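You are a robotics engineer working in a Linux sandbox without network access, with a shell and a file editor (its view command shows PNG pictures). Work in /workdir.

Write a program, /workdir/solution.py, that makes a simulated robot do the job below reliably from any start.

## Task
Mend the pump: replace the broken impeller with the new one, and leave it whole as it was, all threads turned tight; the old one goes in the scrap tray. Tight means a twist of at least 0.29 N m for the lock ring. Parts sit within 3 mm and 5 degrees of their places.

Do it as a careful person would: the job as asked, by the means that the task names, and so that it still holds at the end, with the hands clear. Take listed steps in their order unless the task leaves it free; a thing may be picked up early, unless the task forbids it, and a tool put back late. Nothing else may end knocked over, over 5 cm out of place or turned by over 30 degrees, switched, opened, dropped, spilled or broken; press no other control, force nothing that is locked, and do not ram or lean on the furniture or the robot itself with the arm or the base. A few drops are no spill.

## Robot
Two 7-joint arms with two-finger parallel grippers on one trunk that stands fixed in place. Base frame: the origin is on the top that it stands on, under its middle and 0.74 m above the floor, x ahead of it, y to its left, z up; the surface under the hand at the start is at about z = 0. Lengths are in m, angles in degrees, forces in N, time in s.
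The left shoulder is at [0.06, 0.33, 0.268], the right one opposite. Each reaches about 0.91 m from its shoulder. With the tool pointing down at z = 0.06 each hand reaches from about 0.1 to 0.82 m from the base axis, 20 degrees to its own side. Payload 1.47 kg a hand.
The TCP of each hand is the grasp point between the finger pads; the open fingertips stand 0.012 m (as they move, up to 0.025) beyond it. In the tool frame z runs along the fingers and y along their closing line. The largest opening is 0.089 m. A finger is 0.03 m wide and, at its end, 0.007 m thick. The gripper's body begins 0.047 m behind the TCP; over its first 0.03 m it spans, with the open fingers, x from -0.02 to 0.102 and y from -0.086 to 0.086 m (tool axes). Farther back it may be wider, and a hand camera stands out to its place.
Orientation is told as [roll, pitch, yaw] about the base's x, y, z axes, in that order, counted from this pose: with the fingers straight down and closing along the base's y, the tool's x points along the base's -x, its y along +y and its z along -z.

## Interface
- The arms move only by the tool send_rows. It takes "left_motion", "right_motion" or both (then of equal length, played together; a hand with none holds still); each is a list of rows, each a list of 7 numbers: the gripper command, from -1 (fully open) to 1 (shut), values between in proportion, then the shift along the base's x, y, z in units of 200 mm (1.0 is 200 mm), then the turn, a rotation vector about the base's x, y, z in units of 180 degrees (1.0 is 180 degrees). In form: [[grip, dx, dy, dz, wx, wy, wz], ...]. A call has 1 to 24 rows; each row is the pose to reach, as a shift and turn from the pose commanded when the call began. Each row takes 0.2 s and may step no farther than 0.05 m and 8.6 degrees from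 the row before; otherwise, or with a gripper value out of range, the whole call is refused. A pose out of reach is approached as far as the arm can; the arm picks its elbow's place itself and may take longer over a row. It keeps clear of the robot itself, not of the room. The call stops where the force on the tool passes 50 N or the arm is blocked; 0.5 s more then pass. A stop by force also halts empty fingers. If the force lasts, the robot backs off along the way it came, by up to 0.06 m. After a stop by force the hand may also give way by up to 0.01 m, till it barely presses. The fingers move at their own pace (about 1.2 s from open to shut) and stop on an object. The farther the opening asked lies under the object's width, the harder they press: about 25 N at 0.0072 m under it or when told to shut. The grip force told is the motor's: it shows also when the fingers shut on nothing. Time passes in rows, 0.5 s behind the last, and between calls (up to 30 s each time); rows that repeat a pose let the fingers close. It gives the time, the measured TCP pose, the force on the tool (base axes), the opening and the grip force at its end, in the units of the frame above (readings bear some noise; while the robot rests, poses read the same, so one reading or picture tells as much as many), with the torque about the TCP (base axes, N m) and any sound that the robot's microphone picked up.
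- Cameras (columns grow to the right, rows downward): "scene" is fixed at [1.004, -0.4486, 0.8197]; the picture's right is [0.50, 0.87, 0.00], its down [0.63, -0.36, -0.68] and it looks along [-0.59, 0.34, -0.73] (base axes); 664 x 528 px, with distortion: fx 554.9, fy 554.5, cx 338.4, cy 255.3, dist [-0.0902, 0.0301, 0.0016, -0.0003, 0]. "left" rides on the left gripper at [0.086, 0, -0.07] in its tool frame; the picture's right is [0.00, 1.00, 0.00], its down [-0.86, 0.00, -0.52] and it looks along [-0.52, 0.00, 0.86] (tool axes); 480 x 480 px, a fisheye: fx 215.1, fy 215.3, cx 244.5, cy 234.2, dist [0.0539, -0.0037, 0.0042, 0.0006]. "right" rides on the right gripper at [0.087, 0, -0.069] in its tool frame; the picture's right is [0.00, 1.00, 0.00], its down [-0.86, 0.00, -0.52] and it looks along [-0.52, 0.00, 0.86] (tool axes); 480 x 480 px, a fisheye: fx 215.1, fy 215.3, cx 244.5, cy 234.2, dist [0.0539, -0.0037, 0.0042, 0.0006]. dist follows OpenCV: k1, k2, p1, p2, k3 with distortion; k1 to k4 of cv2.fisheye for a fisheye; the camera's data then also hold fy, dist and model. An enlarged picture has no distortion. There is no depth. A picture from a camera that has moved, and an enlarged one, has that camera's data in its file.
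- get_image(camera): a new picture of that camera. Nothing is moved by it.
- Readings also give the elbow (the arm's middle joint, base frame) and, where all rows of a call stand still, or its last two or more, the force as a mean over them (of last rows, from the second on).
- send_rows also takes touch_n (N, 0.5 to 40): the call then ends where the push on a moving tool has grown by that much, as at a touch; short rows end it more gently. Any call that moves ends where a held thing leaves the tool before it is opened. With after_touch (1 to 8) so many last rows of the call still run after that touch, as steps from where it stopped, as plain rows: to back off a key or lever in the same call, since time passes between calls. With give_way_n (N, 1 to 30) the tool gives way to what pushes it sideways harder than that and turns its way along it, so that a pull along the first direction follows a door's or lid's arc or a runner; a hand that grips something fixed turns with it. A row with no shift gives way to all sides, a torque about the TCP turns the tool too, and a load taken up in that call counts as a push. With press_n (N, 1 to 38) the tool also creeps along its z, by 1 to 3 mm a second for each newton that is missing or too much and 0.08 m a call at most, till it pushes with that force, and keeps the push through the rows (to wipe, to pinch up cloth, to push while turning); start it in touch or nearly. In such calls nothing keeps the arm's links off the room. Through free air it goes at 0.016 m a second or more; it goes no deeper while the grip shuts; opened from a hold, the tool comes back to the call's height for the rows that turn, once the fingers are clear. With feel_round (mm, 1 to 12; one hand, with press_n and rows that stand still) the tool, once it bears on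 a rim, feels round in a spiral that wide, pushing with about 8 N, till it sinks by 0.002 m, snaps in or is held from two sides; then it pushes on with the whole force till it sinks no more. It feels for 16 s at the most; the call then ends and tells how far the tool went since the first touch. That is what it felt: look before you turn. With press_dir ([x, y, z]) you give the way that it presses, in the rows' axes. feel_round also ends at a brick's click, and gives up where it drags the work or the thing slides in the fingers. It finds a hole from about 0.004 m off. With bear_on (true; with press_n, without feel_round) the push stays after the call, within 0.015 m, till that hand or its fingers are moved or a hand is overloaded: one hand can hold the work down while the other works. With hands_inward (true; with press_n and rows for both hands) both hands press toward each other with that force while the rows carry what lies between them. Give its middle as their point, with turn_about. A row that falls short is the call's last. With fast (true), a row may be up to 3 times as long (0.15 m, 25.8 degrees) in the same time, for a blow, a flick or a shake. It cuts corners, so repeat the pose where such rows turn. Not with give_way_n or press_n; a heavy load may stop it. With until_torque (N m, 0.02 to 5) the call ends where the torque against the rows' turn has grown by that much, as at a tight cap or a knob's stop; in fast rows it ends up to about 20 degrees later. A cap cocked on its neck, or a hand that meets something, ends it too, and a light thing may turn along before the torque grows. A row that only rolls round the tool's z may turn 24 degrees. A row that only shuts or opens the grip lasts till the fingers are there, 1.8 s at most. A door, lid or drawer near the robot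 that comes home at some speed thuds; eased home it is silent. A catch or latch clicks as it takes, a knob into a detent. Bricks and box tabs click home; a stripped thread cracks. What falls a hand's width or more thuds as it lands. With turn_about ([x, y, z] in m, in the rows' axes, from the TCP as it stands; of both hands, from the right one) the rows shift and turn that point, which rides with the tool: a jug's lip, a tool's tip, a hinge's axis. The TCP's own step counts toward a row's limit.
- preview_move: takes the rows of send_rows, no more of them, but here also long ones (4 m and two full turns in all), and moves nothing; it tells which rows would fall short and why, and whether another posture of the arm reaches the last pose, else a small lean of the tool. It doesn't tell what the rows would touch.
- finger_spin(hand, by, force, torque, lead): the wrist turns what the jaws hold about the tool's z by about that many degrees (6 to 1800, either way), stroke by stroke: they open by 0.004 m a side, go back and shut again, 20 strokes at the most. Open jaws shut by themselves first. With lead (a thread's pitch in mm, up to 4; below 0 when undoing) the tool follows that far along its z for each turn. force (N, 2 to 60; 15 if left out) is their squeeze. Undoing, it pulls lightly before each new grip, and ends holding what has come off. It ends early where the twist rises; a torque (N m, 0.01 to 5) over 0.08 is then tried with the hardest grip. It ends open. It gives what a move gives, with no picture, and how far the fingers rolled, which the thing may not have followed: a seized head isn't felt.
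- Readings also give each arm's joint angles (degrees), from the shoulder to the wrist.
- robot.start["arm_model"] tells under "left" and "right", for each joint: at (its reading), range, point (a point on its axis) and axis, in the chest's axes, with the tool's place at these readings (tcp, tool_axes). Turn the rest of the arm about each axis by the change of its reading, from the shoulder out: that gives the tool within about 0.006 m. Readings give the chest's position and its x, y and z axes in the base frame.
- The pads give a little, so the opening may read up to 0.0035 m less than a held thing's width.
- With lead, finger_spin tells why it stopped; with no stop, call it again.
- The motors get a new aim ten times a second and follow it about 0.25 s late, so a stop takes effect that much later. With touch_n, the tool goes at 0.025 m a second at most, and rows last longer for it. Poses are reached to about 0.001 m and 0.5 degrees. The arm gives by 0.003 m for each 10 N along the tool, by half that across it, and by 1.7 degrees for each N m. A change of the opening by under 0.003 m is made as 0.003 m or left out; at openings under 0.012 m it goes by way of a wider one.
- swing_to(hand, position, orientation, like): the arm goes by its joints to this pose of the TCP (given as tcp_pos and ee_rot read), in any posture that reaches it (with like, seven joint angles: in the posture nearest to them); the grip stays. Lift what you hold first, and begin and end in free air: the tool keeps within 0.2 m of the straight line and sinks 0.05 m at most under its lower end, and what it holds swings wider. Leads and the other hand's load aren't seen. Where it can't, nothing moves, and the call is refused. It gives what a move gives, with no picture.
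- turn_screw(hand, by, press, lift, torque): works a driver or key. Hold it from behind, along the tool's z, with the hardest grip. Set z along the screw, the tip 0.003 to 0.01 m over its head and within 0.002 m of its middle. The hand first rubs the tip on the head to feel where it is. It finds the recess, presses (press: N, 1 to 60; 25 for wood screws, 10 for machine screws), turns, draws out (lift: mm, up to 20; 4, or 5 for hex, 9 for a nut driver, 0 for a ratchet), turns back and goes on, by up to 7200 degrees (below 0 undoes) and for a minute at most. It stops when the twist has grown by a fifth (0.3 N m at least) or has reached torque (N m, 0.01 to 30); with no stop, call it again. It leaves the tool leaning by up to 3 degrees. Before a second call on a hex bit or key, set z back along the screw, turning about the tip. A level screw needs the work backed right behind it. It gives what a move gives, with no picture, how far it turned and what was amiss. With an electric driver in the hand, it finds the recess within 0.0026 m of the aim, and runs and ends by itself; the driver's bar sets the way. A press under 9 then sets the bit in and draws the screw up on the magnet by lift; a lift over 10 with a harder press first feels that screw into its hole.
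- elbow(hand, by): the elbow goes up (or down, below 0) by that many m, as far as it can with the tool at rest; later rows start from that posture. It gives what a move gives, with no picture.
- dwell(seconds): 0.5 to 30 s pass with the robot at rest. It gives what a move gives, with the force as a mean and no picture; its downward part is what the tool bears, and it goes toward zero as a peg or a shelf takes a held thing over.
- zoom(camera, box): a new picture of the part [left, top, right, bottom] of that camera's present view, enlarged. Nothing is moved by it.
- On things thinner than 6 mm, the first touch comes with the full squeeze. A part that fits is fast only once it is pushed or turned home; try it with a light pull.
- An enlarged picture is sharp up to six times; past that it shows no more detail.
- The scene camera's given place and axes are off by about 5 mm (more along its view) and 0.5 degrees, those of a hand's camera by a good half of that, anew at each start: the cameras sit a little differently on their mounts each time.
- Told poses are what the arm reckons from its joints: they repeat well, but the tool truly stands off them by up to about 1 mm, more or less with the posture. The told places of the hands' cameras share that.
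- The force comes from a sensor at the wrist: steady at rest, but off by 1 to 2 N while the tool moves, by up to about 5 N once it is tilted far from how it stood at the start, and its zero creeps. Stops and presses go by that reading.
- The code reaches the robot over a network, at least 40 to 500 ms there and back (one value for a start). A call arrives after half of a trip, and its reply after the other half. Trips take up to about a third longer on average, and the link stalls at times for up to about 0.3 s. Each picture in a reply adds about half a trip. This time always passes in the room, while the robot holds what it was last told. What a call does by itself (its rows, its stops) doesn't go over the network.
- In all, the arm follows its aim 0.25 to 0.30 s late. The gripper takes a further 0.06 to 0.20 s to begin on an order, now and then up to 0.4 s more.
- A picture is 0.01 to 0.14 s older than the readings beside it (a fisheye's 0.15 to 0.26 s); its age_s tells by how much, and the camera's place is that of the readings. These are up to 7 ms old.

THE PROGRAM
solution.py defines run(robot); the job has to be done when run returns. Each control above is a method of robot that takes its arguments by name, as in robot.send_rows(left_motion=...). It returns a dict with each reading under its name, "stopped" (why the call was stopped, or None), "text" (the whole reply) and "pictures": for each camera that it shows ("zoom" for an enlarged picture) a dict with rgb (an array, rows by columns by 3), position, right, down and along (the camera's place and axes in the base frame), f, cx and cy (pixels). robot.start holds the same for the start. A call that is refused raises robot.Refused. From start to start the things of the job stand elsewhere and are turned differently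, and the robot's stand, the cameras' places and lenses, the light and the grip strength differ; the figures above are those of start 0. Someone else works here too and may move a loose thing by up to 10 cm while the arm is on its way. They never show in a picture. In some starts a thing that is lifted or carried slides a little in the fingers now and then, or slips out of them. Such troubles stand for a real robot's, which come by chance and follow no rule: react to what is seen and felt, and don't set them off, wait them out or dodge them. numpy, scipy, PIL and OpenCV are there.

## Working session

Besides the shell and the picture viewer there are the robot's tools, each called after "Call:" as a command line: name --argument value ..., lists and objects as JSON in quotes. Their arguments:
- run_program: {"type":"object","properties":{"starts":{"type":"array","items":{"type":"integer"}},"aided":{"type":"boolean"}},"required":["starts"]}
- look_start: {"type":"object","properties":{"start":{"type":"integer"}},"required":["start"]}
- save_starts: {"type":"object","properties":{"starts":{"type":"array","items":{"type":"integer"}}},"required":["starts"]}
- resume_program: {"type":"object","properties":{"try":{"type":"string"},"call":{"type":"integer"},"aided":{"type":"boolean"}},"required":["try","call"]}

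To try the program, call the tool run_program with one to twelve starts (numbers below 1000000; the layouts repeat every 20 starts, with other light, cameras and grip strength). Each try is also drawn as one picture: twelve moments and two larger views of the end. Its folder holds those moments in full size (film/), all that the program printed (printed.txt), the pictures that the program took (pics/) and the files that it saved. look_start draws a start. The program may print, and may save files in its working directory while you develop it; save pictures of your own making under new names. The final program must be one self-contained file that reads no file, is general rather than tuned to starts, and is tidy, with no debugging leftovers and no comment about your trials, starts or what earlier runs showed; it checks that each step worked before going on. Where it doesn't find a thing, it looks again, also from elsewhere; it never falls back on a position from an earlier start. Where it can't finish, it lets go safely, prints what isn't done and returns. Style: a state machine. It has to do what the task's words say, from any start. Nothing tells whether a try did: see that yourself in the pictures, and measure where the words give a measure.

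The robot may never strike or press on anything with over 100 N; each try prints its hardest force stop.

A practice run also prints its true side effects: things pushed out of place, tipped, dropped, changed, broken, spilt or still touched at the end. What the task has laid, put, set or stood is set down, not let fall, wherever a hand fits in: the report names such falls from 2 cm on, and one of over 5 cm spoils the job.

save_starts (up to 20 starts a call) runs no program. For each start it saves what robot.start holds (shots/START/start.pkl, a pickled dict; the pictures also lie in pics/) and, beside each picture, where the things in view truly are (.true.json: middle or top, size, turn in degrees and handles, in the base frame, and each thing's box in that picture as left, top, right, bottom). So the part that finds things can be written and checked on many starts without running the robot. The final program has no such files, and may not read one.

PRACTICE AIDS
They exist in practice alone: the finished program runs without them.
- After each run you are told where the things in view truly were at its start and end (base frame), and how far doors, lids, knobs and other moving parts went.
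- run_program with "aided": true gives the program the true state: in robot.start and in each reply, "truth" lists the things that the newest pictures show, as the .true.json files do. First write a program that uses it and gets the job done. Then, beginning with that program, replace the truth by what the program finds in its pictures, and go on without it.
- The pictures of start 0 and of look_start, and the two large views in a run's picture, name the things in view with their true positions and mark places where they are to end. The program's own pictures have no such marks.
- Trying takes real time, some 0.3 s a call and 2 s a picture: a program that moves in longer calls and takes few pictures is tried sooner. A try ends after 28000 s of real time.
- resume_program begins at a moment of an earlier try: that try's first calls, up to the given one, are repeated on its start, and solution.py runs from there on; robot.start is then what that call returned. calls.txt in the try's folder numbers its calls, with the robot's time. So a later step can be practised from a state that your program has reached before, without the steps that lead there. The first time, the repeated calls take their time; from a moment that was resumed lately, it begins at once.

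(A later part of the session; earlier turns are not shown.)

```bash
cd /workdir && cat src/b_vision.py
```

```text
# ---------------------------------------------------------------------------- pictures

SHRINK = 3
DIRECTIONS = 8


def fingertip(gap):
    """How far the fingertips stand beyond the TCP at this opening."""
    return float(np.interp(gap, [0.03, 0.058, 0.075, 0.089], [0.0253, 0.0215, 0.0174, 0.0125]))


def tints(rgb, reference):
    """Lightness, redness and blueness against a reference colour, on a log scale."""
    r, g, b = np.moveaxis(np.log(rgb + 8.0) - np.log(reference + 8.0), -1, 0)
    return (r + g + b) / 3, r - g, b - (r + g) / 2


COLOURS = {
    "table": lambda light, red, blue: (abs(red) < 0.06) & (abs(blue) < 0.07) & (light > -0.7) & (light < 0.35),
    "yellow": lambda light, red, blue: ramp(blue, -0.55, -0.85) * ramp(red, 0.6, 0.4),
    "blue": lambda light, red, blue: ramp(blue, 0.4, 0.65) * ramp(red, -0.1, -0.22),
    "red": lambda light, red, blue: ramp(red, 0.6, 0.85),
    "brown": lambda light, red, blue: ramp(red, 0.13, 0.2) * ramp(red, 0.6, 0.48) * ramp(blue, -0.1, -0.22)
    * ramp(blue, -1.1, -0.85),
    "white": lambda light, red, blue: ramp(blue, 0.03, 0.08) * ramp(blue, 0.36, 0.26) * ramp(light, -0.85, -0.05)
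    * ramp(abs(red), 0.22, 0.14),
}


class View:
    """One picture with the means to project into it. hand is the tool's frame and the opening, if it rides on one."""

    def __init__(self, camera, picture, hand=None):
        self.camera, self.picture, self.hand = camera, picture, hand
        self.told = Frame(np.array(picture["position"]), np.array([picture[k] for k in ("right", "down", "along")]).T)
        self.masks = {}

    @property
    def eye(self):
        error = self.camera.error
        return Frame(self.told.world(error[:3]), self.told.rot @ turn(error[3:]))

    @cached_property
    def smooth(self):
        return cv2.GaussianBlur(self.picture["rgb"].astype(np.float32), (0, 0), 0.7 if "dist" in self.picture else 1.2)

    @cached_property
    def edge_maps(self):
        """For each of a few directions, how clear an edge across it runs near each pixel of the shrunken picture."""
        gx, gy = (cv2.Sobel(self.smooth, cv2.CV_32F, *order, scale=0.125) for order in ((1, 0), (0, 1)))
        level = cv2.blur(self.smooth.mean(axis=-1), (15, 15)) + 40.0
        maps = []
        for a in np.arange(DIRECTIONS) * math.pi / DIRECTIONS:
            across, along = norm(gx * math.cos(a) + gy * math.sin(a)), norm(gy * math.cos(a) - gx * math.sin(a))
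            clear = cv2.GaussianBlur(ramp((across - 1.8 * along) / level, 0.008, 0.03).astype(np.float32), (0, 0), 1.0)
            near = cv2.GaussianBlur(cv2.dilate(clear, np.ones((3, 3), np.uint8)), (0, 0), 1.5)
            maps.append(cv2.resize(near, None, fx=1 / SHRINK, fy=1 / SHRINK, interpolation=cv2.INTER_AREA))
        return maps

    def mask(self, colour):
        if colour not in self.masks:
            self.masks[colour] = COLOURS[colour](*tints(self.smooth, self.camera.table)).astype(np.float32)
        return self.masks[colour]

    def project(self, points):
        """Pixels of the points; far outside of the picture for those that the lens doesn't take in."""
        x, y, z = np.moveaxis(self.eye.local(points), -1, 0)
        lens = self.picture
        if lens.get("model") == "fisheye":
            angle = np.arctan2(np.hypot(x, y), z)
            bent = angle * np.polyval([*lens["dist"][::-1], 1.0], angle ** 2) / np.maximum(np.hypot(x, y), 1e-9)
            u, v, seen = x * bent, y * bent, angle < 1.1
        else:
            u, v, seen = x / np.maximum(z, 0.01), y / np.maximum(z, 0.01), z > 0.01
            if "dist" in lens:
                k1, k2, p1, p2, k3 = lens["dist"]
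                r2 = u * u + v * v
                bent, seen = np.polyval([k3, k2, k1, 1.0], r2), seen & (r2 < 1.2)
                u, v = (u * bent + 2 * p1 * u * v + p2 * (r2 + 2 * u * u),
                        v * bent + 2 * p2 * u * v + p1 * (r2 + 2 * v * v))
        pixels = np.stack([lens["cx"] + lens["f"] * u, lens["cy"] + lens.get("fy", lens["f"]) * v], axis=-1)
        return np.where(seen[..., None], pixels, -1e4)

    def on_plane(self, pixel, point, normal):
        """Where the ray through a pixel of an enlarged picture meets a plane."""
        lens, eye = self.picture, self.eye
        ray = eye.rot @ [pixel[0] - lens["cx"], pixel[1] - lens["cy"], lens["f"]]
        return eye.pos + ray * ((point - eye.pos) @ normal) / (ray @ normal)

    def onto_floor(self, part, pose, floor):
        """The part's pose, moved along the line of sight till it rests on a floor of that height."""
        middle = part.middle(pose)
        sight = middle - self.eye.pos
        return pose.moved(sight * (floor - part.lowest(pose)) / sight[2])

    def scale(self, points):
        """Pixels to a metre at these points."""
        return self.picture["f"] / norm(points - self.eye.pos)

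    def shows(self, points, margin=0):
        """Which points lie in the picture and aren't behind the gripper's body."""
        pixels = self.project(points)
        size = np.array(self.picture["rgb"].shape[1::-1])
        shown = ((pixels >= margin) & (pixels <= size - 1 - margin)).all(axis=-1)
        if self.hand:
            sight = (points - self.eye.pos) @ self.hand[0].rot
            shown &= -sight[..., 0] < 1.9 * sight[..., 2]
        return shown

    def behind_fingers(self, points):
        if not self.hand:
            return np.zeros(len(points), bool)
        tool, gap = self.hand
        eye = tool.local(self.eye.pos)
        sight = tool.local(points) - eye
        steps = np.minimum(np.arange(0.06, 0.15, 0.0015), norm(sight)[:, None])
        x, y, z = np.moveaxis(eye + unit(sight)[:, None] * steps[..., None], -1, 0)
        back, aside = fingertip(gap) - z, abs(y) - gap / 2
        return ((abs(x) < 0.017) & (back > -0.002) & (aside > -0.001)
                & (aside < 0.014 + 1.5 * np.maximum(back - 0.03, 0.0))).any(axis=1)

    def sample(self, image, pixels):
        """The image's values at pixels given as a table with two or more dimensions; zero outside of it."""
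        pixels = pixels.astype(np.float32)
        return cv2.remap(image, pixels[..., 0], pixels[..., 1], cv2.INTER_LINEAR)

    def from_above(self, colour, grid):
        """Where the colour shows on a grid of points."""
        return self.sample(self.mask(colour), self.project(grid)) * self.shows(grid)


def table_grid(z, step, centre=(0.42, 0.0), half=(0.52, 0.62)):
    xs, ys = (np.arange(c - h, c + h + step / 2, step) for c, h in zip(centre, half))
    return np.stack(np.broadcast_arrays(xs[:, None], ys[None, :], z), axis=-1)


class Camera:
    """A camera, the colour that the bare table has for it, and the measured error of its told place."""

    def __init__(self, robot, name, arm=None):
        self.robot, self.name, self.arm = robot, name, arm
        self.error = np.zeros(6)
        self.first = self.view(robot.start["pictures"][name])
        if arm:
            self.mount = Frame(arm.tool.local(self.first.told.pos), arm.tool.rot.T @ self.first.told.rot)
        ground = table_grid(0.0, 0.006, (0.35, 0.0), (0.25, 0.35))
        colours = self.first.sample(self.first.smooth, self.first.project(ground))[self.first.shows(ground)]
        self.table = self.commonest(colours) if len(colours) else np.full(3, 128.0)

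    @staticmethod
    def commonest(colours):
        """The colour that most of these share, leaving aside blacks and whites."""
        light, red, blue = tints(colours, np.full(3, 128.0))
        tint = np.stack([red, blue, light / 4], axis=-1)
        likeness = [(norm(tint - t) < 0.05) & (light > -0.8) for t in tint[::max(1, len(tint) // 200)]]
        return np.median(colours[max(likeness, key=np.count_nonzero)], axis=0)

    def view(self, picture):
        return View(self, picture, self.arm and (self.arm.tool, self.arm.gap))

    def wide(self):
        return self.view(self.robot.get_image(camera=self.name)["pictures"][self.name])

    def close_up(self, point, radius):
        """An enlarged picture of what lies within radius of the point, or None if that is out of view."""
        present = self.view(self.first.picture)
        if self.arm:
            present.told = Frame(self.arm.tool.world(self.mount.pos), self.arm.tool.rot @ self.mount.rot)
        if not present.shows(point, margin=8):
            return None
        size = np.array(present.picture["rgb"].shape[1::-1])
        half = np.clip(radius * present.scale(point), size.min() / 12, size.min() / 3)
        middle = np.clip(present.project(point), half, size - half)
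        box = [int(round(edge)) for edge in (*(middle - half), *(middle + half))]
        return self.view(self.robot.zoom(camera=self.name, box=box)["pictures"]["zoom"])


# ---------------------------------------------------------------------------- finding parts in pictures

Fit = namedtuple("Fit", "pose score")


def unhidden(points, view, solids):
    """Which of the points the view sees past the hand and the solids (parts with poses)."""
    sight = points[:, None] + unit(view.eye.pos - points)[:, None] * np.arange(0.0008, 0.06, 0.0012)[:, None]
    seen = view.shows(points, margin=4) & ~view.behind_fingers(points)
    for part, pose in solids:
        seen &= ~part.contains(pose, sight).any(axis=1)
    return seen


def outline(part, pose, view, others=()):
    """Points on the part's edges that the view can see, the edges' directions and the slack of the model there."""
    frame = pose.frame
    eye = frame.local(view.eye.pos)
    rows = []
    for rim in part.rims:
        for a in np.linspace(0.0, 2 * math.pi, max(24, int(rim.radius * 4000)), endpoint=False):
            rows.append((rim.radius, a, rim.height, 1.0, rim.slack))
    for tube in part.tubes:
        if tube.smooth and tube.radius < math.hypot(*eye[:2]):
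            slack = max([rim.slack for rim in part.rims if rim.radius == tube.radius], default=0.0)
            for side in (-1, 1):
                a = math.atan2(eye[1], eye[0]) + side * math.acos(tube.radius / math.hypot(*eye[:2]))
                rows += [(tube.radius, a, h, 0.0, slack) for h in np.arange(tube.bottom + 0.001, tube.top, 0.002)]
    radius, a, height, is_rim, slack = np.array(rows).T
    points = frame.world(np.stack([radius * np.cos(a), radius * np.sin(a), height], axis=-1))
    along = np.stack([-np.sin(a) * is_rim, np.cos(a) * is_rim, 1.0 - is_rim], axis=-1) @ frame.rot.T
    seen = unhidden(points, view, [(part, pose), *others])
    return points[seen], along[seen], slack[seen]


def colour_share(part, pose, view, others=()):
    """How much of the part's visible surface has its colour."""
    a = np.linspace(0.0, 2 * math.pi, 24, endpoint=False)
    circle = np.stack([np.cos(a), np.sin(a), 0 * a], axis=-1)
    points = pose.frame.world(np.vstack([circle * (tube.radius - 0.002) + UP * (tube.bottom + tube.top) / 2
                                         for tube in part.coloured]))
    points = points[unhidden(points, view, others)]
    return float(view.sample(view.mask(part.colour), view.project(points)[None]).mean()) if len(points) else 0.0


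def edge_offsets(view, points, along, reach):
    """For each point: how far off the nearest clear edge lies (px), how clear it is, and px per m of shift."""
    pixels = view.project(points)
    slopes = np.stack([view.project(points + 1e-4 * e) - pixels for e in np.eye(3)], axis=-1) / 1e-4
    tangent = unit(np.einsum("nij,nj->ni", slopes, along))
    normal = tangent[:, ::-1] * [1.0, -1.0]
    reach = max(2.5, reach * float(np.median(view.scale(points))))
    steps = np.arange(-math.ceil(reach) - 1, math.ceil(reach) + 1.1, 0.5)
    across = pixels[:, None] + normal[:, None] * steps[:, None]
    profile = np.mean([view.sample(view.smooth, across + tangent[:, None] * s) for s in (-1.5, 0.0, 1.5)], axis=0)
    rise = norm(profile[:, 3:] - profile[:, :-3])
    steps = (steps[3:] + steps[:-3]) / 2
    clarity = rise / (profile.mean(axis=(1, 2))[:, None] + 40.0)
    peak = (rise[:, 1:-1] >= rise[:, :-2]) & (rise[:, 1:-1] > rise[:, 2:])
    merit = peak * np.sqrt(clarity[:, 1:-1]) * np.exp(-(steps[1:-1] / reach) ** 2)
    row, best = np.arange(len(points)), merit.argmax(axis=1) + 1
    left, top, right = (rise[row, best + k] for k in (-1, 0, 1))
    offset = steps[best] + np.clip(0.25 * (right - left) / np.maximum(2 * top - left - right, 1e-6), -0.25, 0.25)
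    return offset, ramp(clarity[row, best], 0.02, 0.07) * peak.any(axis=1), np.einsum("ni,nij->nj", normal, slopes)


def fit_outline(part, first, views, leeway, axes=np.eye(3), others=(), calibrate=False):
    """Move the part from its first pose till its outline lies on the edges in the views.

    leeway says how far it may be off: in m along the three axes and in degrees about them. With calibrate,
    the error of the camera's place is worked out too. The score is the share of the outline that meets edges.
    """
    camera, pose, pivot = views[0].camera, first, part.middle(first)
    spread = np.concatenate([leeway, [0.004] * 3 + [0.5] * 3 if calibrate else []])
    change, first_error = np.zeros(len(spread)), camera.error
    for reach in (0.002, 0.002, 0.0015, 0.0015, 0.001, 0.0008, 0.0006, 0.0006):
        rows, offsets, weights, met = [], [], [], []
        for view in views:
            points, along, slack = outline(part, pose, view, others)
            if len(points) < 20:
                continue
            offset, clarity, slope = edge_offsets(view, points, along, reach + slack.max())
            columns = [slope @ axes, np.radians(np.cross(points - part.middle(pose), slope) @ axes)]
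            if calibrate:
                eye = view.eye
                columns += [-slope @ eye.rot, -np.radians(np.cross(points - eye.pos, slope) @ eye.rot)]
            noise = np.hypot(0.6, slack * view.scale(points))
            width = np.maximum(2 * noise, 0.5 * reach * view.scale(points))
            rows.append(np.hstack(columns))
            offsets.append(offset)
            weights.append(clarity / (1 + (offset / width) ** 2) ** 2 / (3 * noise) ** 2)
            met.append(clarity * (abs(offset) < 2 * noise))
        if not rows:
            return Fit(first, 0.0)
        rows, offsets, weights = np.vstack(rows), np.concatenate(offsets), np.concatenate(weights)
        change = change + np.linalg.solve(rows.T @ (rows * weights[:, None]) + np.diag(spread ** -2.0),
                                          rows.T @ (weights * offsets) - change / spread ** 2)
        pose = first.moved(-pivot).out_of(Frame(pivot + axes @ change[:3], turn(axes @ change[3:6])))
        if calibrate:
            camera.error = first_error + change[6:]
    return Fit(pose, float(np.concatenate(met).mean()))


def slide_to_edges(part, pose, view, normal, reach, others):
    """Slide the part by up to reach, in the plane with that normal, to where its outline and colour suit the view."""
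    points, along, _ = outline(part, pose, view, others)
    if len(points) < 20:
        return Fit(pose, 0.0)
    middle = part.middle(pose)
    pixels = view.project(points)
    du, dv = (view.project(points + 1e-4 * along) - pixels).T
    directions = np.round(np.arctan2(-du, dv) * DIRECTIONS / math.pi).astype(int) % DIRECTIONS
    span = int(reach * view.scale(middle) / SHRINK) + 1

    def gather(images, spots):
        cells = np.clip(spots // SHRINK, 0, len(images[0]) - 2 * span - 1).astype(int)
        return sum(image[v:v + 2 * span + 1, u:u + 2 * span + 1] for image, (u, v) in zip(images, cells)) / len(cells)

    maps = [np.pad(image, span) for image in view.edge_maps]
    colour = np.pad(cv2.blur(view.mask(part.colour), (11, 11))[1::SHRINK, 1::SHRINK], span)
    coloured = (points - pose.foot) @ pose.axis > part.coloured[0].bottom - 1e-4
    merit = gather([maps[d] for d in directions], pixels + 0.5)
    if coloured.any():
        merit *= 0.5 + 0.5 * ramp(gather([colour] * coloured.sum(), pixels[coloured] + 0.5), 0.0, 0.3)
    _, score, _, best = cv2.minMaxLoc(merit)
    pixel = view.project(middle) + (np.array(best) - span) * SHRINK
    return Fit(pose.moved(view.on_plane(pixel, middle, normal) - middle), score)


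def best_fit(part, view, groups, leeway, reach, axes=np.eye(3), others=(), enough=20):
    """The best pose out of groups of guesses, which may be off by reach across the third of the axes.

    The likeliest guess of each group is fitted to the edges. A fit in the wrong colour doesn't count,
    and one of which the view shows less than enough points counts for less.
    """
    best = Fit(None, 0.0)
    for guesses in groups:
        rough = max((slide_to_edges(part, guess, view, axes[:, 2], reach, others) for guess in guesses),
                    key=lambda fit: fit.score)
        if rough.score > 0.15:
            rough = slide_to_edges(part, rough.pose, view, axes[:, 2], 0.004, others)
            pose, score = fit_outline(part, rough.pose, [view], leeway, axes, others)
            score *= float(ramp(colour_share(part, pose, view, others), 0.02, 0.1))
            score *= min(len(outline(part, pose, view, others)[0]) / enough, 1.0)
            best = max(best, Fit(pose, score), key=lambda fit: fit.score)
    return best


def likely_places(part, view, z, count):
    """The places on the plane of height z where a patch of the part's colour and size shows, likeliest first."""
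    step = 0.003
    grid = table_grid(z, step)
    inner = int(2 * part.radius / step) | 1
    outer = inner + 12
    flat = view.from_above(part.colour, grid)
    inside = cv2.blur(flat, (inner, inner))
    around = (cv2.blur(flat, (outer, outer)) * outer ** 2 - inside * inner ** 2) / (outer ** 2 - inner ** 2)
    paper = cv2.blur(view.from_above("white", grid), (3 * outer, 3 * outer))
    merit = (inside - 1.2 * around) * ramp(paper, 0.7, 0.1)
    peaks = (merit == cv2.dilate(merit, np.ones((13, 13), np.uint8))) & (merit > 0.05)
    return list(grid[peaks][np.argsort(-merit[peaks])][:count])


def calibrate(views, guess):
    """The closed pump's pose from close-ups all round it; also sets the error of the camera's place."""
    fits = [(view, best_fit(CLOSED, view, [[guess]], [0.01, 0.01, 0.005, 1.0, 1.0, 1.0], 0.02)) for view in views]
    fits = [(view, fit.pose) for view, fit in fits if fit.score > 0.5]
    if len(fits) < 4:
        return Fit(guess, 0.0)
    rows = np.vstack([np.hstack([np.eye(3), -view.told.rot]) for view, _ in fits])
    offsets = np.concatenate([CLOSED.middle(pose) - CLOSED.middle(guess) for _, pose in fits])
    change = np.linalg.solve(rows.T @ rows + np.diag([0.0, 0.0, 10.0, 0.05, 0.05, 0.05]), rows.T @ offsets)
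    camera = views[0].camera
    camera.error = camera.error + np.concatenate([change[3:], np.zeros(3)])
    return fit_outline(CLOSED, guess.moved(at(change, 0.0)), [view for view, _ in fits],
                       [0.01, 0.01, 0.0007, 0.15, 0.15, 0.15], calibrate=True)


class Tray:
    """The outline of the scrap tray's rim."""

    HEIGHT, FLOOR, AREA = 0.03, 0.004, 0.0165

    def __init__(self, corners):
        self.corners = corners
        self.centre = at(cv2.minAreaRect(corners)[0], 0.0)

    @classmethod
    def seen_in(cls, view):
        step = 0.003
        grid = table_grid(cls.HEIGHT, step)
        red = (view.from_above("red", grid) > 0.5).astype(np.uint8)
        count, labels = cv2.connectedComponents(cv2.dilate(red, np.ones((15, 15), np.uint8)))
        patches = sorted((grid[(labels == label) & (red > 0)] for label in range(1, count)), key=len, reverse=True)
        for patch in patches:
            corners = cv2.convexHull(patch[:, :2].astype(np.float32))
            if len(patch) * step ** 2 > 0.35 * cls.AREA and 0.6 < cv2.contourArea(corners) / cls.AREA < 1.7:
                return cls(corners)
        return None

    def depth(self, point):
        """How far inside the rim the point lies."""
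        return cv2.pointPolygonTest(self.corners, (float(point[0]), float(point[1])), True)


class Room:
    """A map of how high things may stand, in levels over a grid on the table.

    What a picture shows in front of bare table is empty, and so is all above it. But where many
    pictures show no such gap, something tall may hang over the spot, unless it is the tray's.
    """

    STEP, LEVELS = 0.008, 35

    def __init__(self):
        self.ground = table_grid(0.0, self.STEP)
        self.lowest_gap = np.full(self.ground.shape[:2], self.LEVELS)
        self.doubt = np.zeros(self.ground.shape[:2])
        self.middle = None        # the place of the work, which the leaflet faces
        self.distances = None

    def add(self, view):
        bare = cv2.erode(cv2.medianBlur(view.mask("table").astype(np.uint8), 3), np.ones((3, 3), np.uint8))
        gap = np.full_like(self.lowest_gap, self.LEVELS)
        for level in reversed(range(self.LEVELS)):
            grid = self.ground + UP * level * self.STEP
            gap[(view.sample(bare, view.project(grid)) > 0) & view.shows(grid)] = level
        shown = view.shows(self.ground) & (view.from_above("red", self.ground) < 0.5)
        shown[shown] = ~view.behind_fingers(self.ground[shown])
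        self.doubt += shown * np.where(gap == self.LEVELS, 2, -1)
        self.lowest_gap = np.minimum(self.lowest_gap, gap)
        self.distances = None

    @property
    def top(self):
        tall = ndimage.binary_opening(self.doubt > 0, iterations=6)
        top = ndimage.grey_closing(np.where(tall, self.LEVELS, self.lowest_gap), size=3)
        return np.minimum(top, self.leaflet_face((top == self.LEVELS) & (self.ground[..., 0] > 0.2)))

    def leaflet_face(self, tall):
        """The levels of the face of the nearest tall thing, the leaflet, which leans back from its foot."""
        edge = self.ground[tall & ~ndimage.binary_erosion(tall)]
        if self.middle is None or not len(edge):
            return self.LEVELS
        distance = apart(edge, self.middle)
        nearest = edge[distance < distance.min() + 0.05, :2].astype(np.float32)
        along, foot = (at(pair, 0.0) for pair in cv2.fitLine(nearest, cv2.DIST_L1, 0, 0.001, 0.01).reshape(2, 2))
        back = np.cross(along, UP)
        behind = (self.ground - foot) @ back * np.sign((foot - self.middle) @ back) + 0.015
        return np.where((behind > 0) & (apart(self.ground, foot) < 0.42), 2 * behind / self.STEP, self.LEVELS)

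    def clearance(self, points):
        """How far the points are from anything that may stand on the table; below zero inside of it."""
        if self.distances is None:
            filled = np.arange(self.LEVELS + 16) < self.top[..., None]
            self.distances = ndimage.distance_transform_edt(~filled) - ndimage.distance_transform_edt(filled)
        cells = np.moveaxis(points - self.ground[0, 0], -1, 0) / self.STEP
        return self.STEP * ndimage.map_coordinates(self.distances, cells, order=1, mode="nearest")
```

```bash
cd /workdir && cat src/c_arm.py src/e_run.py src/dev.py src/hook_drop.py
```

```text
# ---------------------------------------------------------------------------- the arms

MAX_GAP = 0.089
MAX_ROWS = 24
OUT_OF_REACH = "out of reach"
FINGER = [(-0.015, 0.012, 0.02), (0.015, 0.012, 0.02), (0.0, 0.025, -0.005), (0.0, 0.042, -0.04)]
BODY = [(0.1, 0.025, -0.05), (0.06, 0.015, -0.047), (0.12, 0.02, -0.08), (-0.06, 0.02, -0.13)]
WRIST_RADIUS = 0.058


def tool_axes(yaw, lean=0.0):
    """Tool axes with the fingers down; a lean above zero lowers the camera's side."""
    return turn(UP * yaw) @ turn([0.0, -lean, 0.0]) @ TOOL_DOWN


def split_axes(rot):
    """Tool axes as a yaw and the turn that is left over."""
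    _, _, z, w = Rotation.from_matrix(rot @ TOOL_DOWN).as_quat()
    yaw = wrap(math.degrees(2 * math.atan2(z, w)))
    return yaw, turn_of(turn(-UP * yaw) @ rot @ TOOL_DOWN)


class Readings:
    """The robot's latest readings, shared by both arms."""

    def __init__(self, robot):
        self.robot, self.latest = robot, robot.start


class Arm:
    """One arm. Its twist is the tool's yaw, counted from the pose with the camera on the side away from the shoulder."""

    def __init__(self, readings, side):
        self.readings, self.robot, self.side = readings, readings.robot, side
        self.shoulder = at(self.robot.start["arm_model"][side]["point"][0], 0.0)
        self.sense = 1 if side == "left" else -1
        self.command = -1.0
        self.aim = self.tool
        self.camera = Camera(self.robot, side, self)

    def read(self, name):
        return np.array(self.readings.latest[f"{self.side}_{name}"])

    @property
    def tool(self):
        rot = Rotation.from_euler("xyz", self.read("ee_rot"), degrees=True).as_matrix()
        return Frame(self.read("tcp_pos"), rot @ TOOL_DOWN)

    @property
    def gap(self):
        return float(self.read("finger_gap"))

    def twist_of(self, frame):
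        return wrap(split_axes(frame.rot)[0] - heading(frame.pos - self.shoulder) - 180.0)

    def frame(self, point, twist=0.0, lean=0.0):
        return Frame(np.array(point, float), tool_axes(heading(point - self.shoulder) + 180.0 + twist, lean))

    def hull(self, frame, gap):
        """Points on the outside of the fingers, of the gripper's body and camera, and in the middle of the wrist."""
        fingers = [(x, y + gap / 2, z) for x, y, z in FINGER]
        fingers, body = (frame.world(np.array([(x, side * y, z) for x, y, z in half for side in (-1, 1)]))
                         for half in (fingers, BODY))
        flange, knuckle = frame.world(-0.15 * UP), frame.world(-0.24 * UP)
        forearm = unit(at(self.shoulder, 0.55) - knuckle)
        return fingers, body, np.array([flange, knuckle, knuckle + 0.08 * forearm, knuckle + 0.19 * forearm])

    def line(self, start, goal, step, turn_step):
        """Frames along a straight line, turning the way that keeps the wrist inside its range."""
        (yaw, lean), (_, last_lean) = split_axes(start.rot), split_axes(goal.rot)
        twist = self.twist_of(start)
        if start is self.aim:
            wrist = self.sense * self.read("joint angles")[6]
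            twist = wrist + wrap(twist - wrist)
        sweep = self.twist_of(goal) - twist + wrap(heading(goal.pos - self.shoulder) - heading(start.pos - self.shoulder))
        if apart(goal.pos, start.pos) < 0.003 and abs(sweep) > 30 and max(norm(lean), norm(last_lean)) < 1.5 \
                and abs(goal.pos[2] - start.pos[2]) < 0.003:
            turn_step *= 2.5
        count = max(1, math.ceil(norm(goal.pos - start.pos) / step),
                    math.ceil((abs(sweep) + norm(last_lean - lean)) / turn_step))
        return [Frame(start.pos + (goal.pos - start.pos) * s,
                      turn(UP * (yaw + sweep * s)) @ turn(lean + (last_lean - lean) * s) @ TOOL_DOWN)
                for s in np.arange(1, count + 1) / count]

    def rows(self, frames):
        return {f"{self.side}_motion": [
            [float(v) for v in (self.command, *((f.pos - self.aim.pos) / 0.2), *(turn_of(f.rot @ self.aim.rot.T) / 180))]
            for f in frames]}

    def play(self, frames, **options):
        """Send the frames as rows. Gives why the move ended early, or None."""
        for first in range(0, len(frames), MAX_ROWS):
            batch = frames[first:first + MAX_ROWS]
            reply = self.readings.latest = self.robot.send_rows(**self.rows(batch), **options)
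            stopped = reply["stopped"] or (OUT_OF_REACH if OUT_OF_REACH in reply["text"] else None)
            self.aim = self.tool if stopped or "press_n" in options else batch[-1]
            if stopped:
                return stopped
        return None

    def go(self, goal, step=0.03, turn_step=8.0, **options):
        return self.play(self.line(self.aim, goal, step, turn_step) + [goal], **options)

    def wait(self, rows=2):
        return self.play([self.aim] * rows)

    def settle(self):
        """Trim out what the tool, at rest in free air, is off from its aim."""
        goal = self.aim
        for _ in range(5):
            shift, twist = goal.pos - self.tool.pos, turn_of(goal.rot @ self.tool.rot.T)
            if norm(shift) < 0.0003 and norm(twist) < 0.25:
                return
            gain = 0.9 if norm(shift) > 0.0015 else 0.6
            if self.play([Frame(goal.pos + gain * shift, turn(gain * twist) @ goal.rot)] * 2):
                return
            self.aim = goal

    def fingers(self, width):
        self.command = float(np.clip(1 - 2 * width / MAX_GAP, -1.0, 1.0))
        return self.wait()

    def reaches(self, goals):
        """Whether the arm can pass through these frames in turn."""
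        frames, start = [], self.aim
        for goal in goals:
            frames += self.line(start, goal, 0.25, 60.0)
            start = goal
        try:
            return "fall short" not in self.robot.preview_move(**self.rows(frames))["text"]
        except self.robot.Refused:
            return False


def run(robot):
    Job(robot).run()


# ======== development harness ========
import pickle, time, traceback, os
np.set_printoptions(precision=1, suppress=True, linewidth=200)
LOG = open('log.txt', 'w'); DATA = []; TRUTH = {}; J = [None]
NAMES = {RING: 'lock ring', COVER: 'pump cover', OLD: 'broken impeller', NEW: 'new impeller', CLOSED: 'lock ring'}
def log(*a):
    LOG.write(' '.join(str(x) for x in a) + '\n'); LOG.flush()
def now():
    return J[0].main.readings.latest['t']
class Spy:
    def __init__(s, r): s.r = r; s.start = r.start; s.Refused = r.Refused; s.note(r.start)
    def note(s, x):
        for t in x.get('truth', []): TRUTH[t['name']] = t
    def __getattr__(s, n):
        f = getattr(s.r, n)
        def g(**k):
            try: x = f(**k)
            except s.Refused as e: log('      REFUSED', n, str(e)[:200]); raise
            s.note(x)
            if n == 'send_rows':
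                ex = [l for l in x['text'].split('\n') if not l.startswith(('left_', 'right_', 'chest', 't:', 'left joints', 'right joints'))]
                sd = 'left' if 'left_motion' in k else 'right'
                if J[0] and J[0].torque > 0 and J[0].main.gap < .06: log('        Tz', x[sd + '_wrist_torque'][2], x[sd + '_ee_rot'][2], TRUTH.get('lock ring', {}).get('yaw'))
                if J[0] and J[0].held is not None and ('touch_n' in k or 'feel_round' in k) and J[0].state == 'insert':
                    rot = Rotation.from_euler('xyz', x[sd + '_ee_rot'], degrees=True).as_matrix() @ TOOL_DOWN
                    log('        foot', (J[0].held.out_of(Frame(np.array(x[sd + '_tcp_pos']), rot)).foot - J[0].pump) * 1000)
                if x['stopped'] or any(w in x['text'] for w in ('reach', 'sound', 'thud', 'click', 'crack', 'leant', 'first touch')): log('      !', x['t'], x[sd + '_tcp_pos'], x[sd + '_wrist_force'], x[sd + '_wrist_torque'], [e[:150] for e in ex])
            if n == 'preview_move' and 'fall short' in x['text']: log('      preview:', x['text'][:140].replace('\n', ' '))
            return x
        return g
def terr(part, pose):
    t = TRUTH.get(NAMES[part])
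    if pose is None: return 'none' + (f" truth {t['centre']} {t['tilt']}" if t else '')
    m = pose.point(.01) if part is CLOSED else part.middle(pose)
    return f"mid {m*1000} tilt {pose.tilt:.1f}" + (f" ERR {(m-t['centre'])*1000} ttilt {t['tilt']}" if t else '')
def keep(tag, v, part, extra):
    p = dict(v.picture); p['rgb'] = cv2.imencode('.jpg', p['rgb'][..., ::-1], [1, 97])[1]
    DATA.append(dict(tag=tag, jpg=1, pic=p, hand=(tuple(v.hand[0]), v.hand[1]) if v.hand else None, table=v.camera.table, error=v.camera.error, name=NAMES[part], closed=part is CLOSED, truth=TRUTH.get(NAMES[part]), pump=J[0].pump, cam=v.camera.name, **extra))
_best = best_fit
def best_fit(part, view, groups, leeway, reach, axes=np.eye(3), others=(), **k):
    t = time.time(); f = _best(part, view, groups, leeway, reach, axes, others, **k)
    if DATA and DATA[-1].get('id') == id(view): DATA[-1]['fits'].append((f.pose and tuple(f.pose), f.score))
    else: keep('fit', view, part, dict(id=id(view), fits=[(f.pose and tuple(f.pose), f.score)], first=tuple(groups[0][0]), others=[(o.name, tuple(p)) for o, p in others])); J.append(view)
    log(f"    fit#{len(DATA)-1} {part.name} {view.camera.name} n{sum(map(len,groups))} sc {f.score:.2f} {terr(part, f.pose)} ({time.time()-t:.1f}s)")
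    return f
def spy_state(name):
    f = getattr(Job, name)
    def g(self, *a):
        if name != 'give_up': log(f"{now():6.1f} {name.upper()} [{len(self.steps)}] {self.arm.side} tcp {self.arm.tool.pos*1000} tw {self.arm.twist_of(self.arm.tool):.0f} gap {self.arm.gap}" + (f" held {self.held.foot*1000} ang {self.held_angle():.1f}" if self.held is not None else ''))
        self.state = name
        try:
            if name in HOOKS: HOOKS[name](self)
            return f(self, *a)
        except (Slipped, Blocked, Stuck) as e:
            log('   EXC', type(e).__name__, e, [f'{x.name}:{x.lineno}' for x in traceback.extract_tb(e.__traceback__)[1:]]); raise
    g.__name__ = name; setattr(Job, name, g)
for _n in 'survey measure_pump take_stock locate grasp unscrew lift inspect set_down scrap insert let_go screw_on tighten check refit finish recover back_off give_up'.split(): spy_state(_n)
def spy_result(name, fmt):
    f = getattr(Job, name)
    def g(self, *a, **k):
        r = f(self, *a, **k); log('   ', name, fmt(self, r)); return r
    setattr(Job, name, g)
spy_result('choose_grip', lambda s, r: f'{s.arm.side} {r and tuple(map(float, r))}'.replace('.0,', ',').replace('.0)', ')'))
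spy_result('tighten', lambda s, r: f"torque {s.torque:.2f} ring yaw {TRUTH.get('lock ring', {}).get('yaw')}"); Job.tighten.__name__ = 'tighten'
spy_result('ring_height', lambda s, r: r and round(r * 1000, 2))
spy_result('measure_grip', lambda s, r: f'{r} {s.held.foot*1000} {s.held_angle():.1f}')
_route = Job.route
def route(self, goal):
    r = _route(self, goal)
    if r[0].pos[2] > max(self.arm.aim.pos[2], TRAVEL) + .001: log('    HIGH ROUTE', self.arm.aim.pos * 1000, goal.pos * 1000)
    return r
Job.route = route
_easiest = Job.easiest
def easiest(self, frames, costs, tries=None):
    i = _easiest(self, frames, costs, tries); c = [max(map(self.crowding, f)) for f in frames]
    log('    easiest', i, i is not None and (round(costs[i], 2), round(c[i], 2)), 'first', round(c[0], 2), 'max', round(max(c), 1)); return i
Job.easiest = easiest
_cal = calibrate
def calibrate(v, g):
    r = _cal(v, g); log('    calibrated', round(r.score, 2), terr(CLOSED, r.pose), v[0].camera.error * [1000, 1000, 1000, 10, 10, 10]); return r
HOOKS = {}
def run(robot):
    job = J[0] = Job(Spy(robot))
    try: job.run()
    except Exception: log(traceback.format_exc()); raise
    finally:
        pickle.dump(DATA, open('data.pkl', 'wb')); np.save('top.npy', job.room.top)
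        c = Counter()
        for (k, n), v in job.visits.items(): c[n] += v
        print({n: c[n] for n in ('grasp', 'set_down', 'insert', 'screw_on', 'recover', 'back_off') if c[n]})

# ---- dev only: let parts fall on purpose
import random
DROPPED = Counter(); _travel = Job.travel; P_DROP = 0.55
def travel(self, goal, direct=False):
    if self.held is not None and not DROPPED[len(self.steps)]:
        DROPPED[len(self.steps)] = 1
        rnd = random.Random(int(abs(self.pump[0] * 1e7)) + len(self.steps))
        if rnd.random() < P_DROP:
            arm = self.arm
            frames = arm.line(arm.aim, goal.at_height(TRAVEL), 0.02, 8.0)
            k = rnd.randint(0, min(len(frames), 8))
            if k: arm.play(frames[:k])
            arm.command = 1 - 2 * (self.part.width + .008) / MAX_GAP
            arm.play((frames[k:] + [frames[-1]] * 3)[:3]); arm.fingers(0.0)
            log('   DROP', self.part.name, arm.tool.pos * 1000)
            raise Slipped
    return _travel(self, goal, direct)
Job.travel = travel
```

```bash
cd /workdir && sed -n 1,380p src/d_job.py
```

```text
# ---------------------------------------------------------------------------- the job

ASIDE, TRAY, PUMP = "off the pump", "in the scrap tray", "in its place on the pump"
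STEPS = [(RING, ASIDE), (COVER, ASIDE), (OLD, TRAY), (NEW, PUMP), (COVER, PUMP), (RING, PUMP)]

# Heights of a part's foot on its way in: clear of the pump, where the close fit begins, and where it is let go.
Entry = namedtuple("Entry", "above gate rest")
ENTRIES = {NEW: Entry(0.103, 0.075, 0.040), COVER: Entry(0.121, 0.091, 0.085), RING: Entry(0.143, 0.095, 0.0855)}

# A way to take a part: along its axis or across it. A grip across may be rolled about the axis and shifted along it.
Grip = namedtuple("Grip", "across twist lean roll shift", defaults=[0.0, 0.0])

TRAVEL = 0.19          # height of the TCP at which a held part clears the pump
LOOKOUT = 0.33         # height of the TCP at which the hand clears all that is on the table
PINCH = 0.016          # how far beyond the TCP the fingers pinch a part
SPARE = 0.019          # how much wider than a part the fingers open
TWISTS = (0, 30, -30, 60, -60, 90, -90, 120, -120)
LEANS = (0, -22, 22, -38)
LEAN_RANGE = (-50.0, 32.0)
STROKE = 130.0         # a stroke on the ring runs between these twists to either side
PITCH = 0.002
TIGHT = 0.29           # the least torque that counts as tight
TORQUE = 0.45          # the torque aimed at
SURE, LIKELY = 0.65, 0.52
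MAX_VISITS = 24


class Slipped(Exception):
    """The held part has left the fingers."""


class Blocked(Exception):
    """A move didn't get to its goal."""


class Stuck(Exception):
    """The job can't be finished."""


def lowest_fingertip(frame, gap):
    corners = [(x, side * (gap / 2 + 0.007), fingertip(gap)) for x in (-0.015, 0.015) for side in (-1, 1)]
    return frame.world(np.array(corners))[:, 2].min()


class Job:
    """The state machine. Each state is a method that does one thing and returns the next state."""

    def __init__(self, robot):
        self.robot = robot
        readings = Readings(robot)
        self.main, self.helper = Arm(readings, "left"), Arm(readings, "right")
        self.arm = self.main      # the arm at work; the other one is parked
        self.scene = Camera(robot, "scene")
        self.room = Room()
        self.steps = list(STEPS)
        self.visits = Counter()
        self.pump = None          # the pump's axis, on the table
        self.tray = None
        self.known = {}           # where each part was last seen or put
        self.held = None          # the held part's pose in the tool's frame
        self.bad_spots = []       # spots on the table that are not to be used again
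        self.tried_grips = []
        self.retakes = 0          # tries left to pick up a part that has fallen to where it belongs
        self.idle_torque = 0.0    # what the wrist reads about the vertical with open fingers
        self.torque = 0.0         # the most that it has felt in the present stroke on the ring

    @property
    def part(self):
        return self.steps[0][0] if self.steps else RING

    def run(self):
        state, trouble = self.survey, None
        while state and not trouble:
            self.visits[len(self.steps), state.__name__] += 1
            try:
                if max(self.visits.values()) > MAX_VISITS:
                    raise Stuck(f"too many tries to {state.__name__.replace('_', ' ')}")
                state = state()
            except Slipped:
                state = self.recover
            except (Blocked, self.robot.Refused):
                state = self.back_off
            except Stuck as reason:
                trouble = reason
        if trouble:
            self.give_up(trouble)

    # ------------------------------------------------------------------------ states

    def survey(self):
        """Find the pump, give the work to the arm on its side and park the other one."""
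        for arm in (self.main, self.helper):
            self.room.add(arm.camera.first)
        pose = self.known[CLOSED] = self.find(CLOSED)
        if (pose.foot[1] < -0.02) == (self.main.side == "left"):
            self.main, self.helper = self.helper, self.main
        self.take_over(self.main)
        return self.measure_pump

    def measure_pump(self):
        """Look round from over the pump, then measure its axis and the camera's place from all sides."""
        arm, pose = self.arm, self.known[CLOSED]
        arm.fingers(MAX_GAP)
        twist = math.copysign(120.0, arm.twist_of(arm.aim))
        views = []
        for height in (LOOKOUT, 0.2, 0.128):
            for share in (1, 0, -1):
                self.travel(arm.frame(at(pose.foot, height), share * twist), direct=share != 1 or height < TRAVEL)
                arm.wait()
                if height == LOOKOUT:
                    self.look_round(arm.camera)
                else:
                    views.append(arm.camera.close_up(CLOSED.middle(pose), 0.055))
            twist = -twist
            if height > TRAVEL:
                pose = self.sight(CLOSED, arm.camera, CLOSED.middle(pose)).pose
                if pose is None:
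                    return self.survey
                pose = Pose(at(pose.foot, CLOSED.seat), UP)
        pose, score = calibrate(views, pose)
        if score < SURE:
            return self.measure_pump
        self.pump = self.room.middle = at(pose.foot, 0.0)
        self.known = {part: Pose(at(self.pump, part.seat), UP) for part in (RING, COVER, OLD)}
        return self.take_stock

    def take_stock(self):
        """Before the pump is opened, see that the spare part is there, and where."""
        self.known[NEW] = self.find(NEW)
        return self.locate

    def locate(self):
        """See where the present step's part is, and tick the step off if it has been put where it belongs."""
        part, goal = self.steps[0]
        pose = self.known[part] = self.find(part)
        if not self.has_arrived(part, pose, goal):
            return self.grasp
        if self.retakes and goal != ASIDE:
            self.retakes -= 1
            return self.grasp
        self.retakes = 0
        self.steps.pop(0)
        return self.locate if self.steps else self.screw_on

    def grasp(self):
        """Come down on the part, looking on the way that it is still there, and shut the fingers on it."""
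        part, pose = self.part, self.known[self.part]
        grip = self.choose_grip(part, pose)
        if grip is None:
            if not self.retakes:
                raise Stuck(f"the {part.name} is out of reach")
            self.retakes = 0
            return self.locate
        arm = self.arm
        arm.fingers(part.width + SPARE)
        for last in (False, True):
            hover, goal = self.grip_frames(part, pose, grip)
            if last:
                if not hover.is_like(arm.aim, 0.02, 20.0):
                    return self.back_off
                if self.move(hover, 0.005, touch_n=6):
                    raise Blocked
                arm.settle()
                if self.move(goal, 0.004, touch_n=5):
                    if norm(arm.tool.pos - goal.pos) > 0.006:
                        raise Blocked
                    self.move(arm.aim.moved(UP * 0.0015))
            elif self.travel(hover):
                raise Blocked
            if not self.is_seated(part, pose):
                seen = self.sight(part, arm.camera, part.middle(pose), pose, thorough=False).pose
                if seen is None or not self.is_near(part, seen, pose, 0.004 if last else 0.015):
                    return self.back_off
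                pose = self.known[part] = seen
        arm.settle()
        if not self.shut_on(part):
            return self.back_off
        return self.unscrew if part is RING and self.is_seated(part, pose) else self.lift

    def unscrew(self):
        """Pull lightly at the ring; as long as it holds, undo it by another stroke."""
        arm = self.arm
        grip, before = arm.aim, arm.tool.pos[2]
        arm.play([grip.moved(UP * 0.003)] * 4)
        if arm.tool.pos[2] - before > 0.002:
            self.known[RING] = Pose(at(self.pump, arm.tool.pos[2] - RING.hold), UP)
            return self.lift
        self.move(grip)
        arm.fingers(RING.width + SPARE)
        self.move(arm.frame(grip.pos, -STROKE))
        arm.settle()
        if not self.shut_on(RING):
            return self.back_off
        height = min(grip.pos[2] + PITCH * STROKE / 180, ENTRIES[RING].rest + RING.hold + 0.001)
        self.move(arm.frame(at(grip.pos, height), STROKE))
        return self.unscrew

    def lift(self):
        """Ease the part up and out, and bring it to the height for carrying."""
        start = self.arm.aim
        self.held = self.known[self.part].within(self.arm.tool)
        if self.move(start.moved(UP * 0.02), 0.004, touch_n=12):
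            self.move(start)
            self.held = None
            return self.back_off
        self.move(start.moved(UP * 0.055), 0.01)
        self.move(start.at_height(TRAVEL), 0.02)
        return self.inspect

    def inspect(self):
        """Look at how the part sits in the fingers and decide where it goes."""
        goal = self.steps[0][1]
        measured = self.measure_grip()
        if goal == TRAY:
            return self.scrap
        if goal == PUMP and measured and self.arm is self.main and self.is_straight():
            return self.insert
        return self.set_down

    def set_down(self):
        """Put the part on a free spot of the table: upright if this grip allows, else so that the next one can."""
        lean, upright = self.resting_lean()
        spots = [(spot, twist, rank / 6) for rank, spot in enumerate(self.free_spots()) for twist in TWISTS]
        frames = [self.placing(spot, 0.0, twist, lean) for spot, twist, _ in spots]
        choice = None
        if not upright:
            plans = [self.with_regrip(frame) for frame in frames]
            costs = [cost + abs(self.arm.twist_of(plan[-1])) / 100 for plan, (_, _, cost) in zip(plans, spots)]
            choice = self.easiest(plans, costs, tries=40)
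        if choice is None:
            choice = self.easiest([[frame] for frame in frames], [cost + abs(twist) / 300 for _, twist, cost in spots])
        if choice is None:
            raise Stuck("there is no free spot on the table within reach")
        self.bad_spots.append(spots[choice][0])
        self.travel(frames[choice].moved(UP * 0.03))
        self.lower_onto(0.0)
        if upright:
            self.bad_spots.pop()
        return self.let_go

    def scrap(self):
        """Put the part down in the tray, looking on the way that the tray is still there."""
        lean, _ = self.resting_lean()
        frame = self.tray and self.tray_frame(self.held, lean)
        if frame is None:
            return self.set_down
        spot = self.part.middle(self.held.out_of(frame))
        for goal in (frame.at_height(TRAVEL), frame.moved(UP * (Tray.HEIGHT + 0.012))):
            self.travel(goal)
            self.tray = Tray.seen_in(self.arm.camera.wide())
            if self.tray is None or self.tray.depth(spot) < 0.022:
                return self.back_off
        self.lower_onto(Tray.FLOOR)
        return self.let_go

    def insert(self):
        """One try at lowering the part into its place. If it lands on the rim, feel round for the way in."""
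        arm, part, entry = self.arm, self.part, ENTRIES[self.part]
        centre = (self.pump + at(self.known[COVER].foot, 0.0)) / 2 if part is RING else self.pump
        self.travel(self.placing(centre, entry.above, 0.0, self.held_angle()))
        if not (self.measure_grip() and self.is_straight()):
            return self.set_down
        above = self.placing(centre, entry.above, 0.0, self.held_angle())
        self.move(above, 0.01)
        arm.settle()
        for height in entry.gate + np.array([0.016, 0.012, 0.008, 0.005, 0.002]):
            foot = self.held.out_of(arm.tool).foot
            if self.move(arm.aim.moved(at(0.6 * (centre - foot), height - foot[2])), 0.003, touch_n=4):
                break
        else:
            depth = self.sink(entry)
            if depth > entry.gate - 0.003:
                self.move(arm.aim, press_n=6, feel_round=3)
                depth = self.sink(entry)
            if depth < entry.gate - 0.004:
                return self.let_go
        self.move(arm.aim.at_height(above.pos[2]), 0.006)
        return self.set_down if self.visits[len(self.steps), "insert"] % 4 == 0 else self.insert

    def let_go(self):
        self.known[self.part] = self.held.out_of(self.arm.tool)
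        self.held, self.retakes = None, 0
        self.arm.fingers(self.part.width + SPARE)
        self.move(self.arm.aim.moved(UP * 0.04), 0.01)
        self.rise()
        return self.locate

    def screw_on(self):
        """One stroke of doing the ring up: briskly while it is far from home, then slowly till the twist rises."""
        arm = self.main
        self.take_over(arm)
        arm.fingers(RING.width + SPARE)
        start = arm.frame(at(self.pump, self.known[RING].foot[2] + RING.hold), STROKE)
        if self.travel(start, direct=apart(arm.aim.pos, self.pump) < 0.004):
            raise Blocked
        arm.settle()
        left = self.ring_height()
        if left is None or left > 0.004 and self.visits[0, "screw_on"] % 7 == 0:
            return self.refit
        self.idle_torque, self.torque = arm.read("wrist_torque")[2], 0.0
        if not self.shut_on(RING):
            return self.back_off
        near_home = left < 0.0024
        if self.move(arm.frame(start.pos, -STROKE), turn_step=1.0 if near_home else 8.0, press_n=4, until_torque=0.2):
            return self.tighten if near_home else self.check
        return self.screw_on

    def tighten(self):
        """Turn on, degree by degree, till the wrist has felt the torque aimed at or the stroke is used up."""
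        arm = self.arm
        for _ in range(60):
            self.move(Frame(arm.aim.pos, turn(-UP) @ arm.aim.rot))
            self.torque = max(self.torque, arm.read("wrist_torque")[2] - self.idle_torque)
            if self.torque > TORQUE or arm.twist_of(arm.aim) < -STROKE:
                break
        return self.check

    def check(self):
        """Let go of the ring and see that it sits as deep as at first, with the cover under it."""
        self.arm.fingers(RING.width + SPARE)
        self.move(self.arm.aim.at_height(0.15), 0.01)
        closed = Pose(at(self.pump, CLOSED.seat), UP)
        seen = self.sight(CLOSED, self.arm.camera, CLOSED.middle(closed), closed, thorough=False).pose
        left = self.ring_height()
        if seen is None or left is None or left > 0.0015 or seen.tilt > 3.0:
            return self.refit
        return self.finish if self.torque > 1.3 * TIGHT else self.screw_on

    def refit(self):
        """The ring doesn't go home: take it off again and start over from the cover."""
        self.steps = [(RING, ASIDE), (COVER, PUMP), (RING, PUMP)]
        self.visits = Counter({key: count for key, count in self.visits.items() if key[1] == "refit"})
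        if self.visits[0, "refit"] > 2:
            raise Stuck("the lock ring doesn't go home")
        return self.back_off

    def finish(self):
        self.travel(self.arm.frame(at(self.pump, LOOKOUT)))
        print(f"The pump is mended; its lock ring was turned tight with {self.torque:.2f} N m.")
        return None

    def recover(self):
        """The part has slipped out: let it come to rest and look for it under the hand."""
        below = self.part.middle(self.held.out_of(self.arm.tool))
        over_pump = apart(below, self.pump) < 0.01
        self.known[self.part] = Pose(at(below, self.part.seat if over_pump else 0.0), UP)
        self.held, self.retakes = None, 4
        self.arm.wait(10)
        return self.back_off

    def back_off(self):
        """Rise clear of the work and take stock."""
        if self.held is None:
            self.arm.fingers(max(self.arm.gap, self.part.width + SPARE))
        self.rise()
        if self.held is not None:
            return self.inspect
        if self.pump is None:
            return self.survey
        return self.locate if self.steps else self.screw_on

    def give_up(self, trouble):
        """Put down what is held, bring the hand clear and say what is left to do."""
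        for action in ([self.set_down, self.let_go] if self.held is not None else [self.back_off]):
            try:
                action()
            except (Slipped, Blocked, Stuck, self.robot.Refused):
                break
        todo = [f"the {part.name} {goal}" for part, goal in self.steps] + ["the lock ring turned tight"]
        print(f"Stopped: {trouble}. Not done: {'; '.join(todo)}.")

    # ------------------------------------------------------------------------ moving

    def move(self, goal, step=0.03, **options):
        """Move the working arm in a line. Gives whether a touch or twist that was felt for ended the move."""
        stopped = self.arm.go(goal, step, **options)
        if self.held is not None and (self.arm.gap < self.part.width / 2 or "left the tool" in (stopped or "")):
            raise Slipped
```

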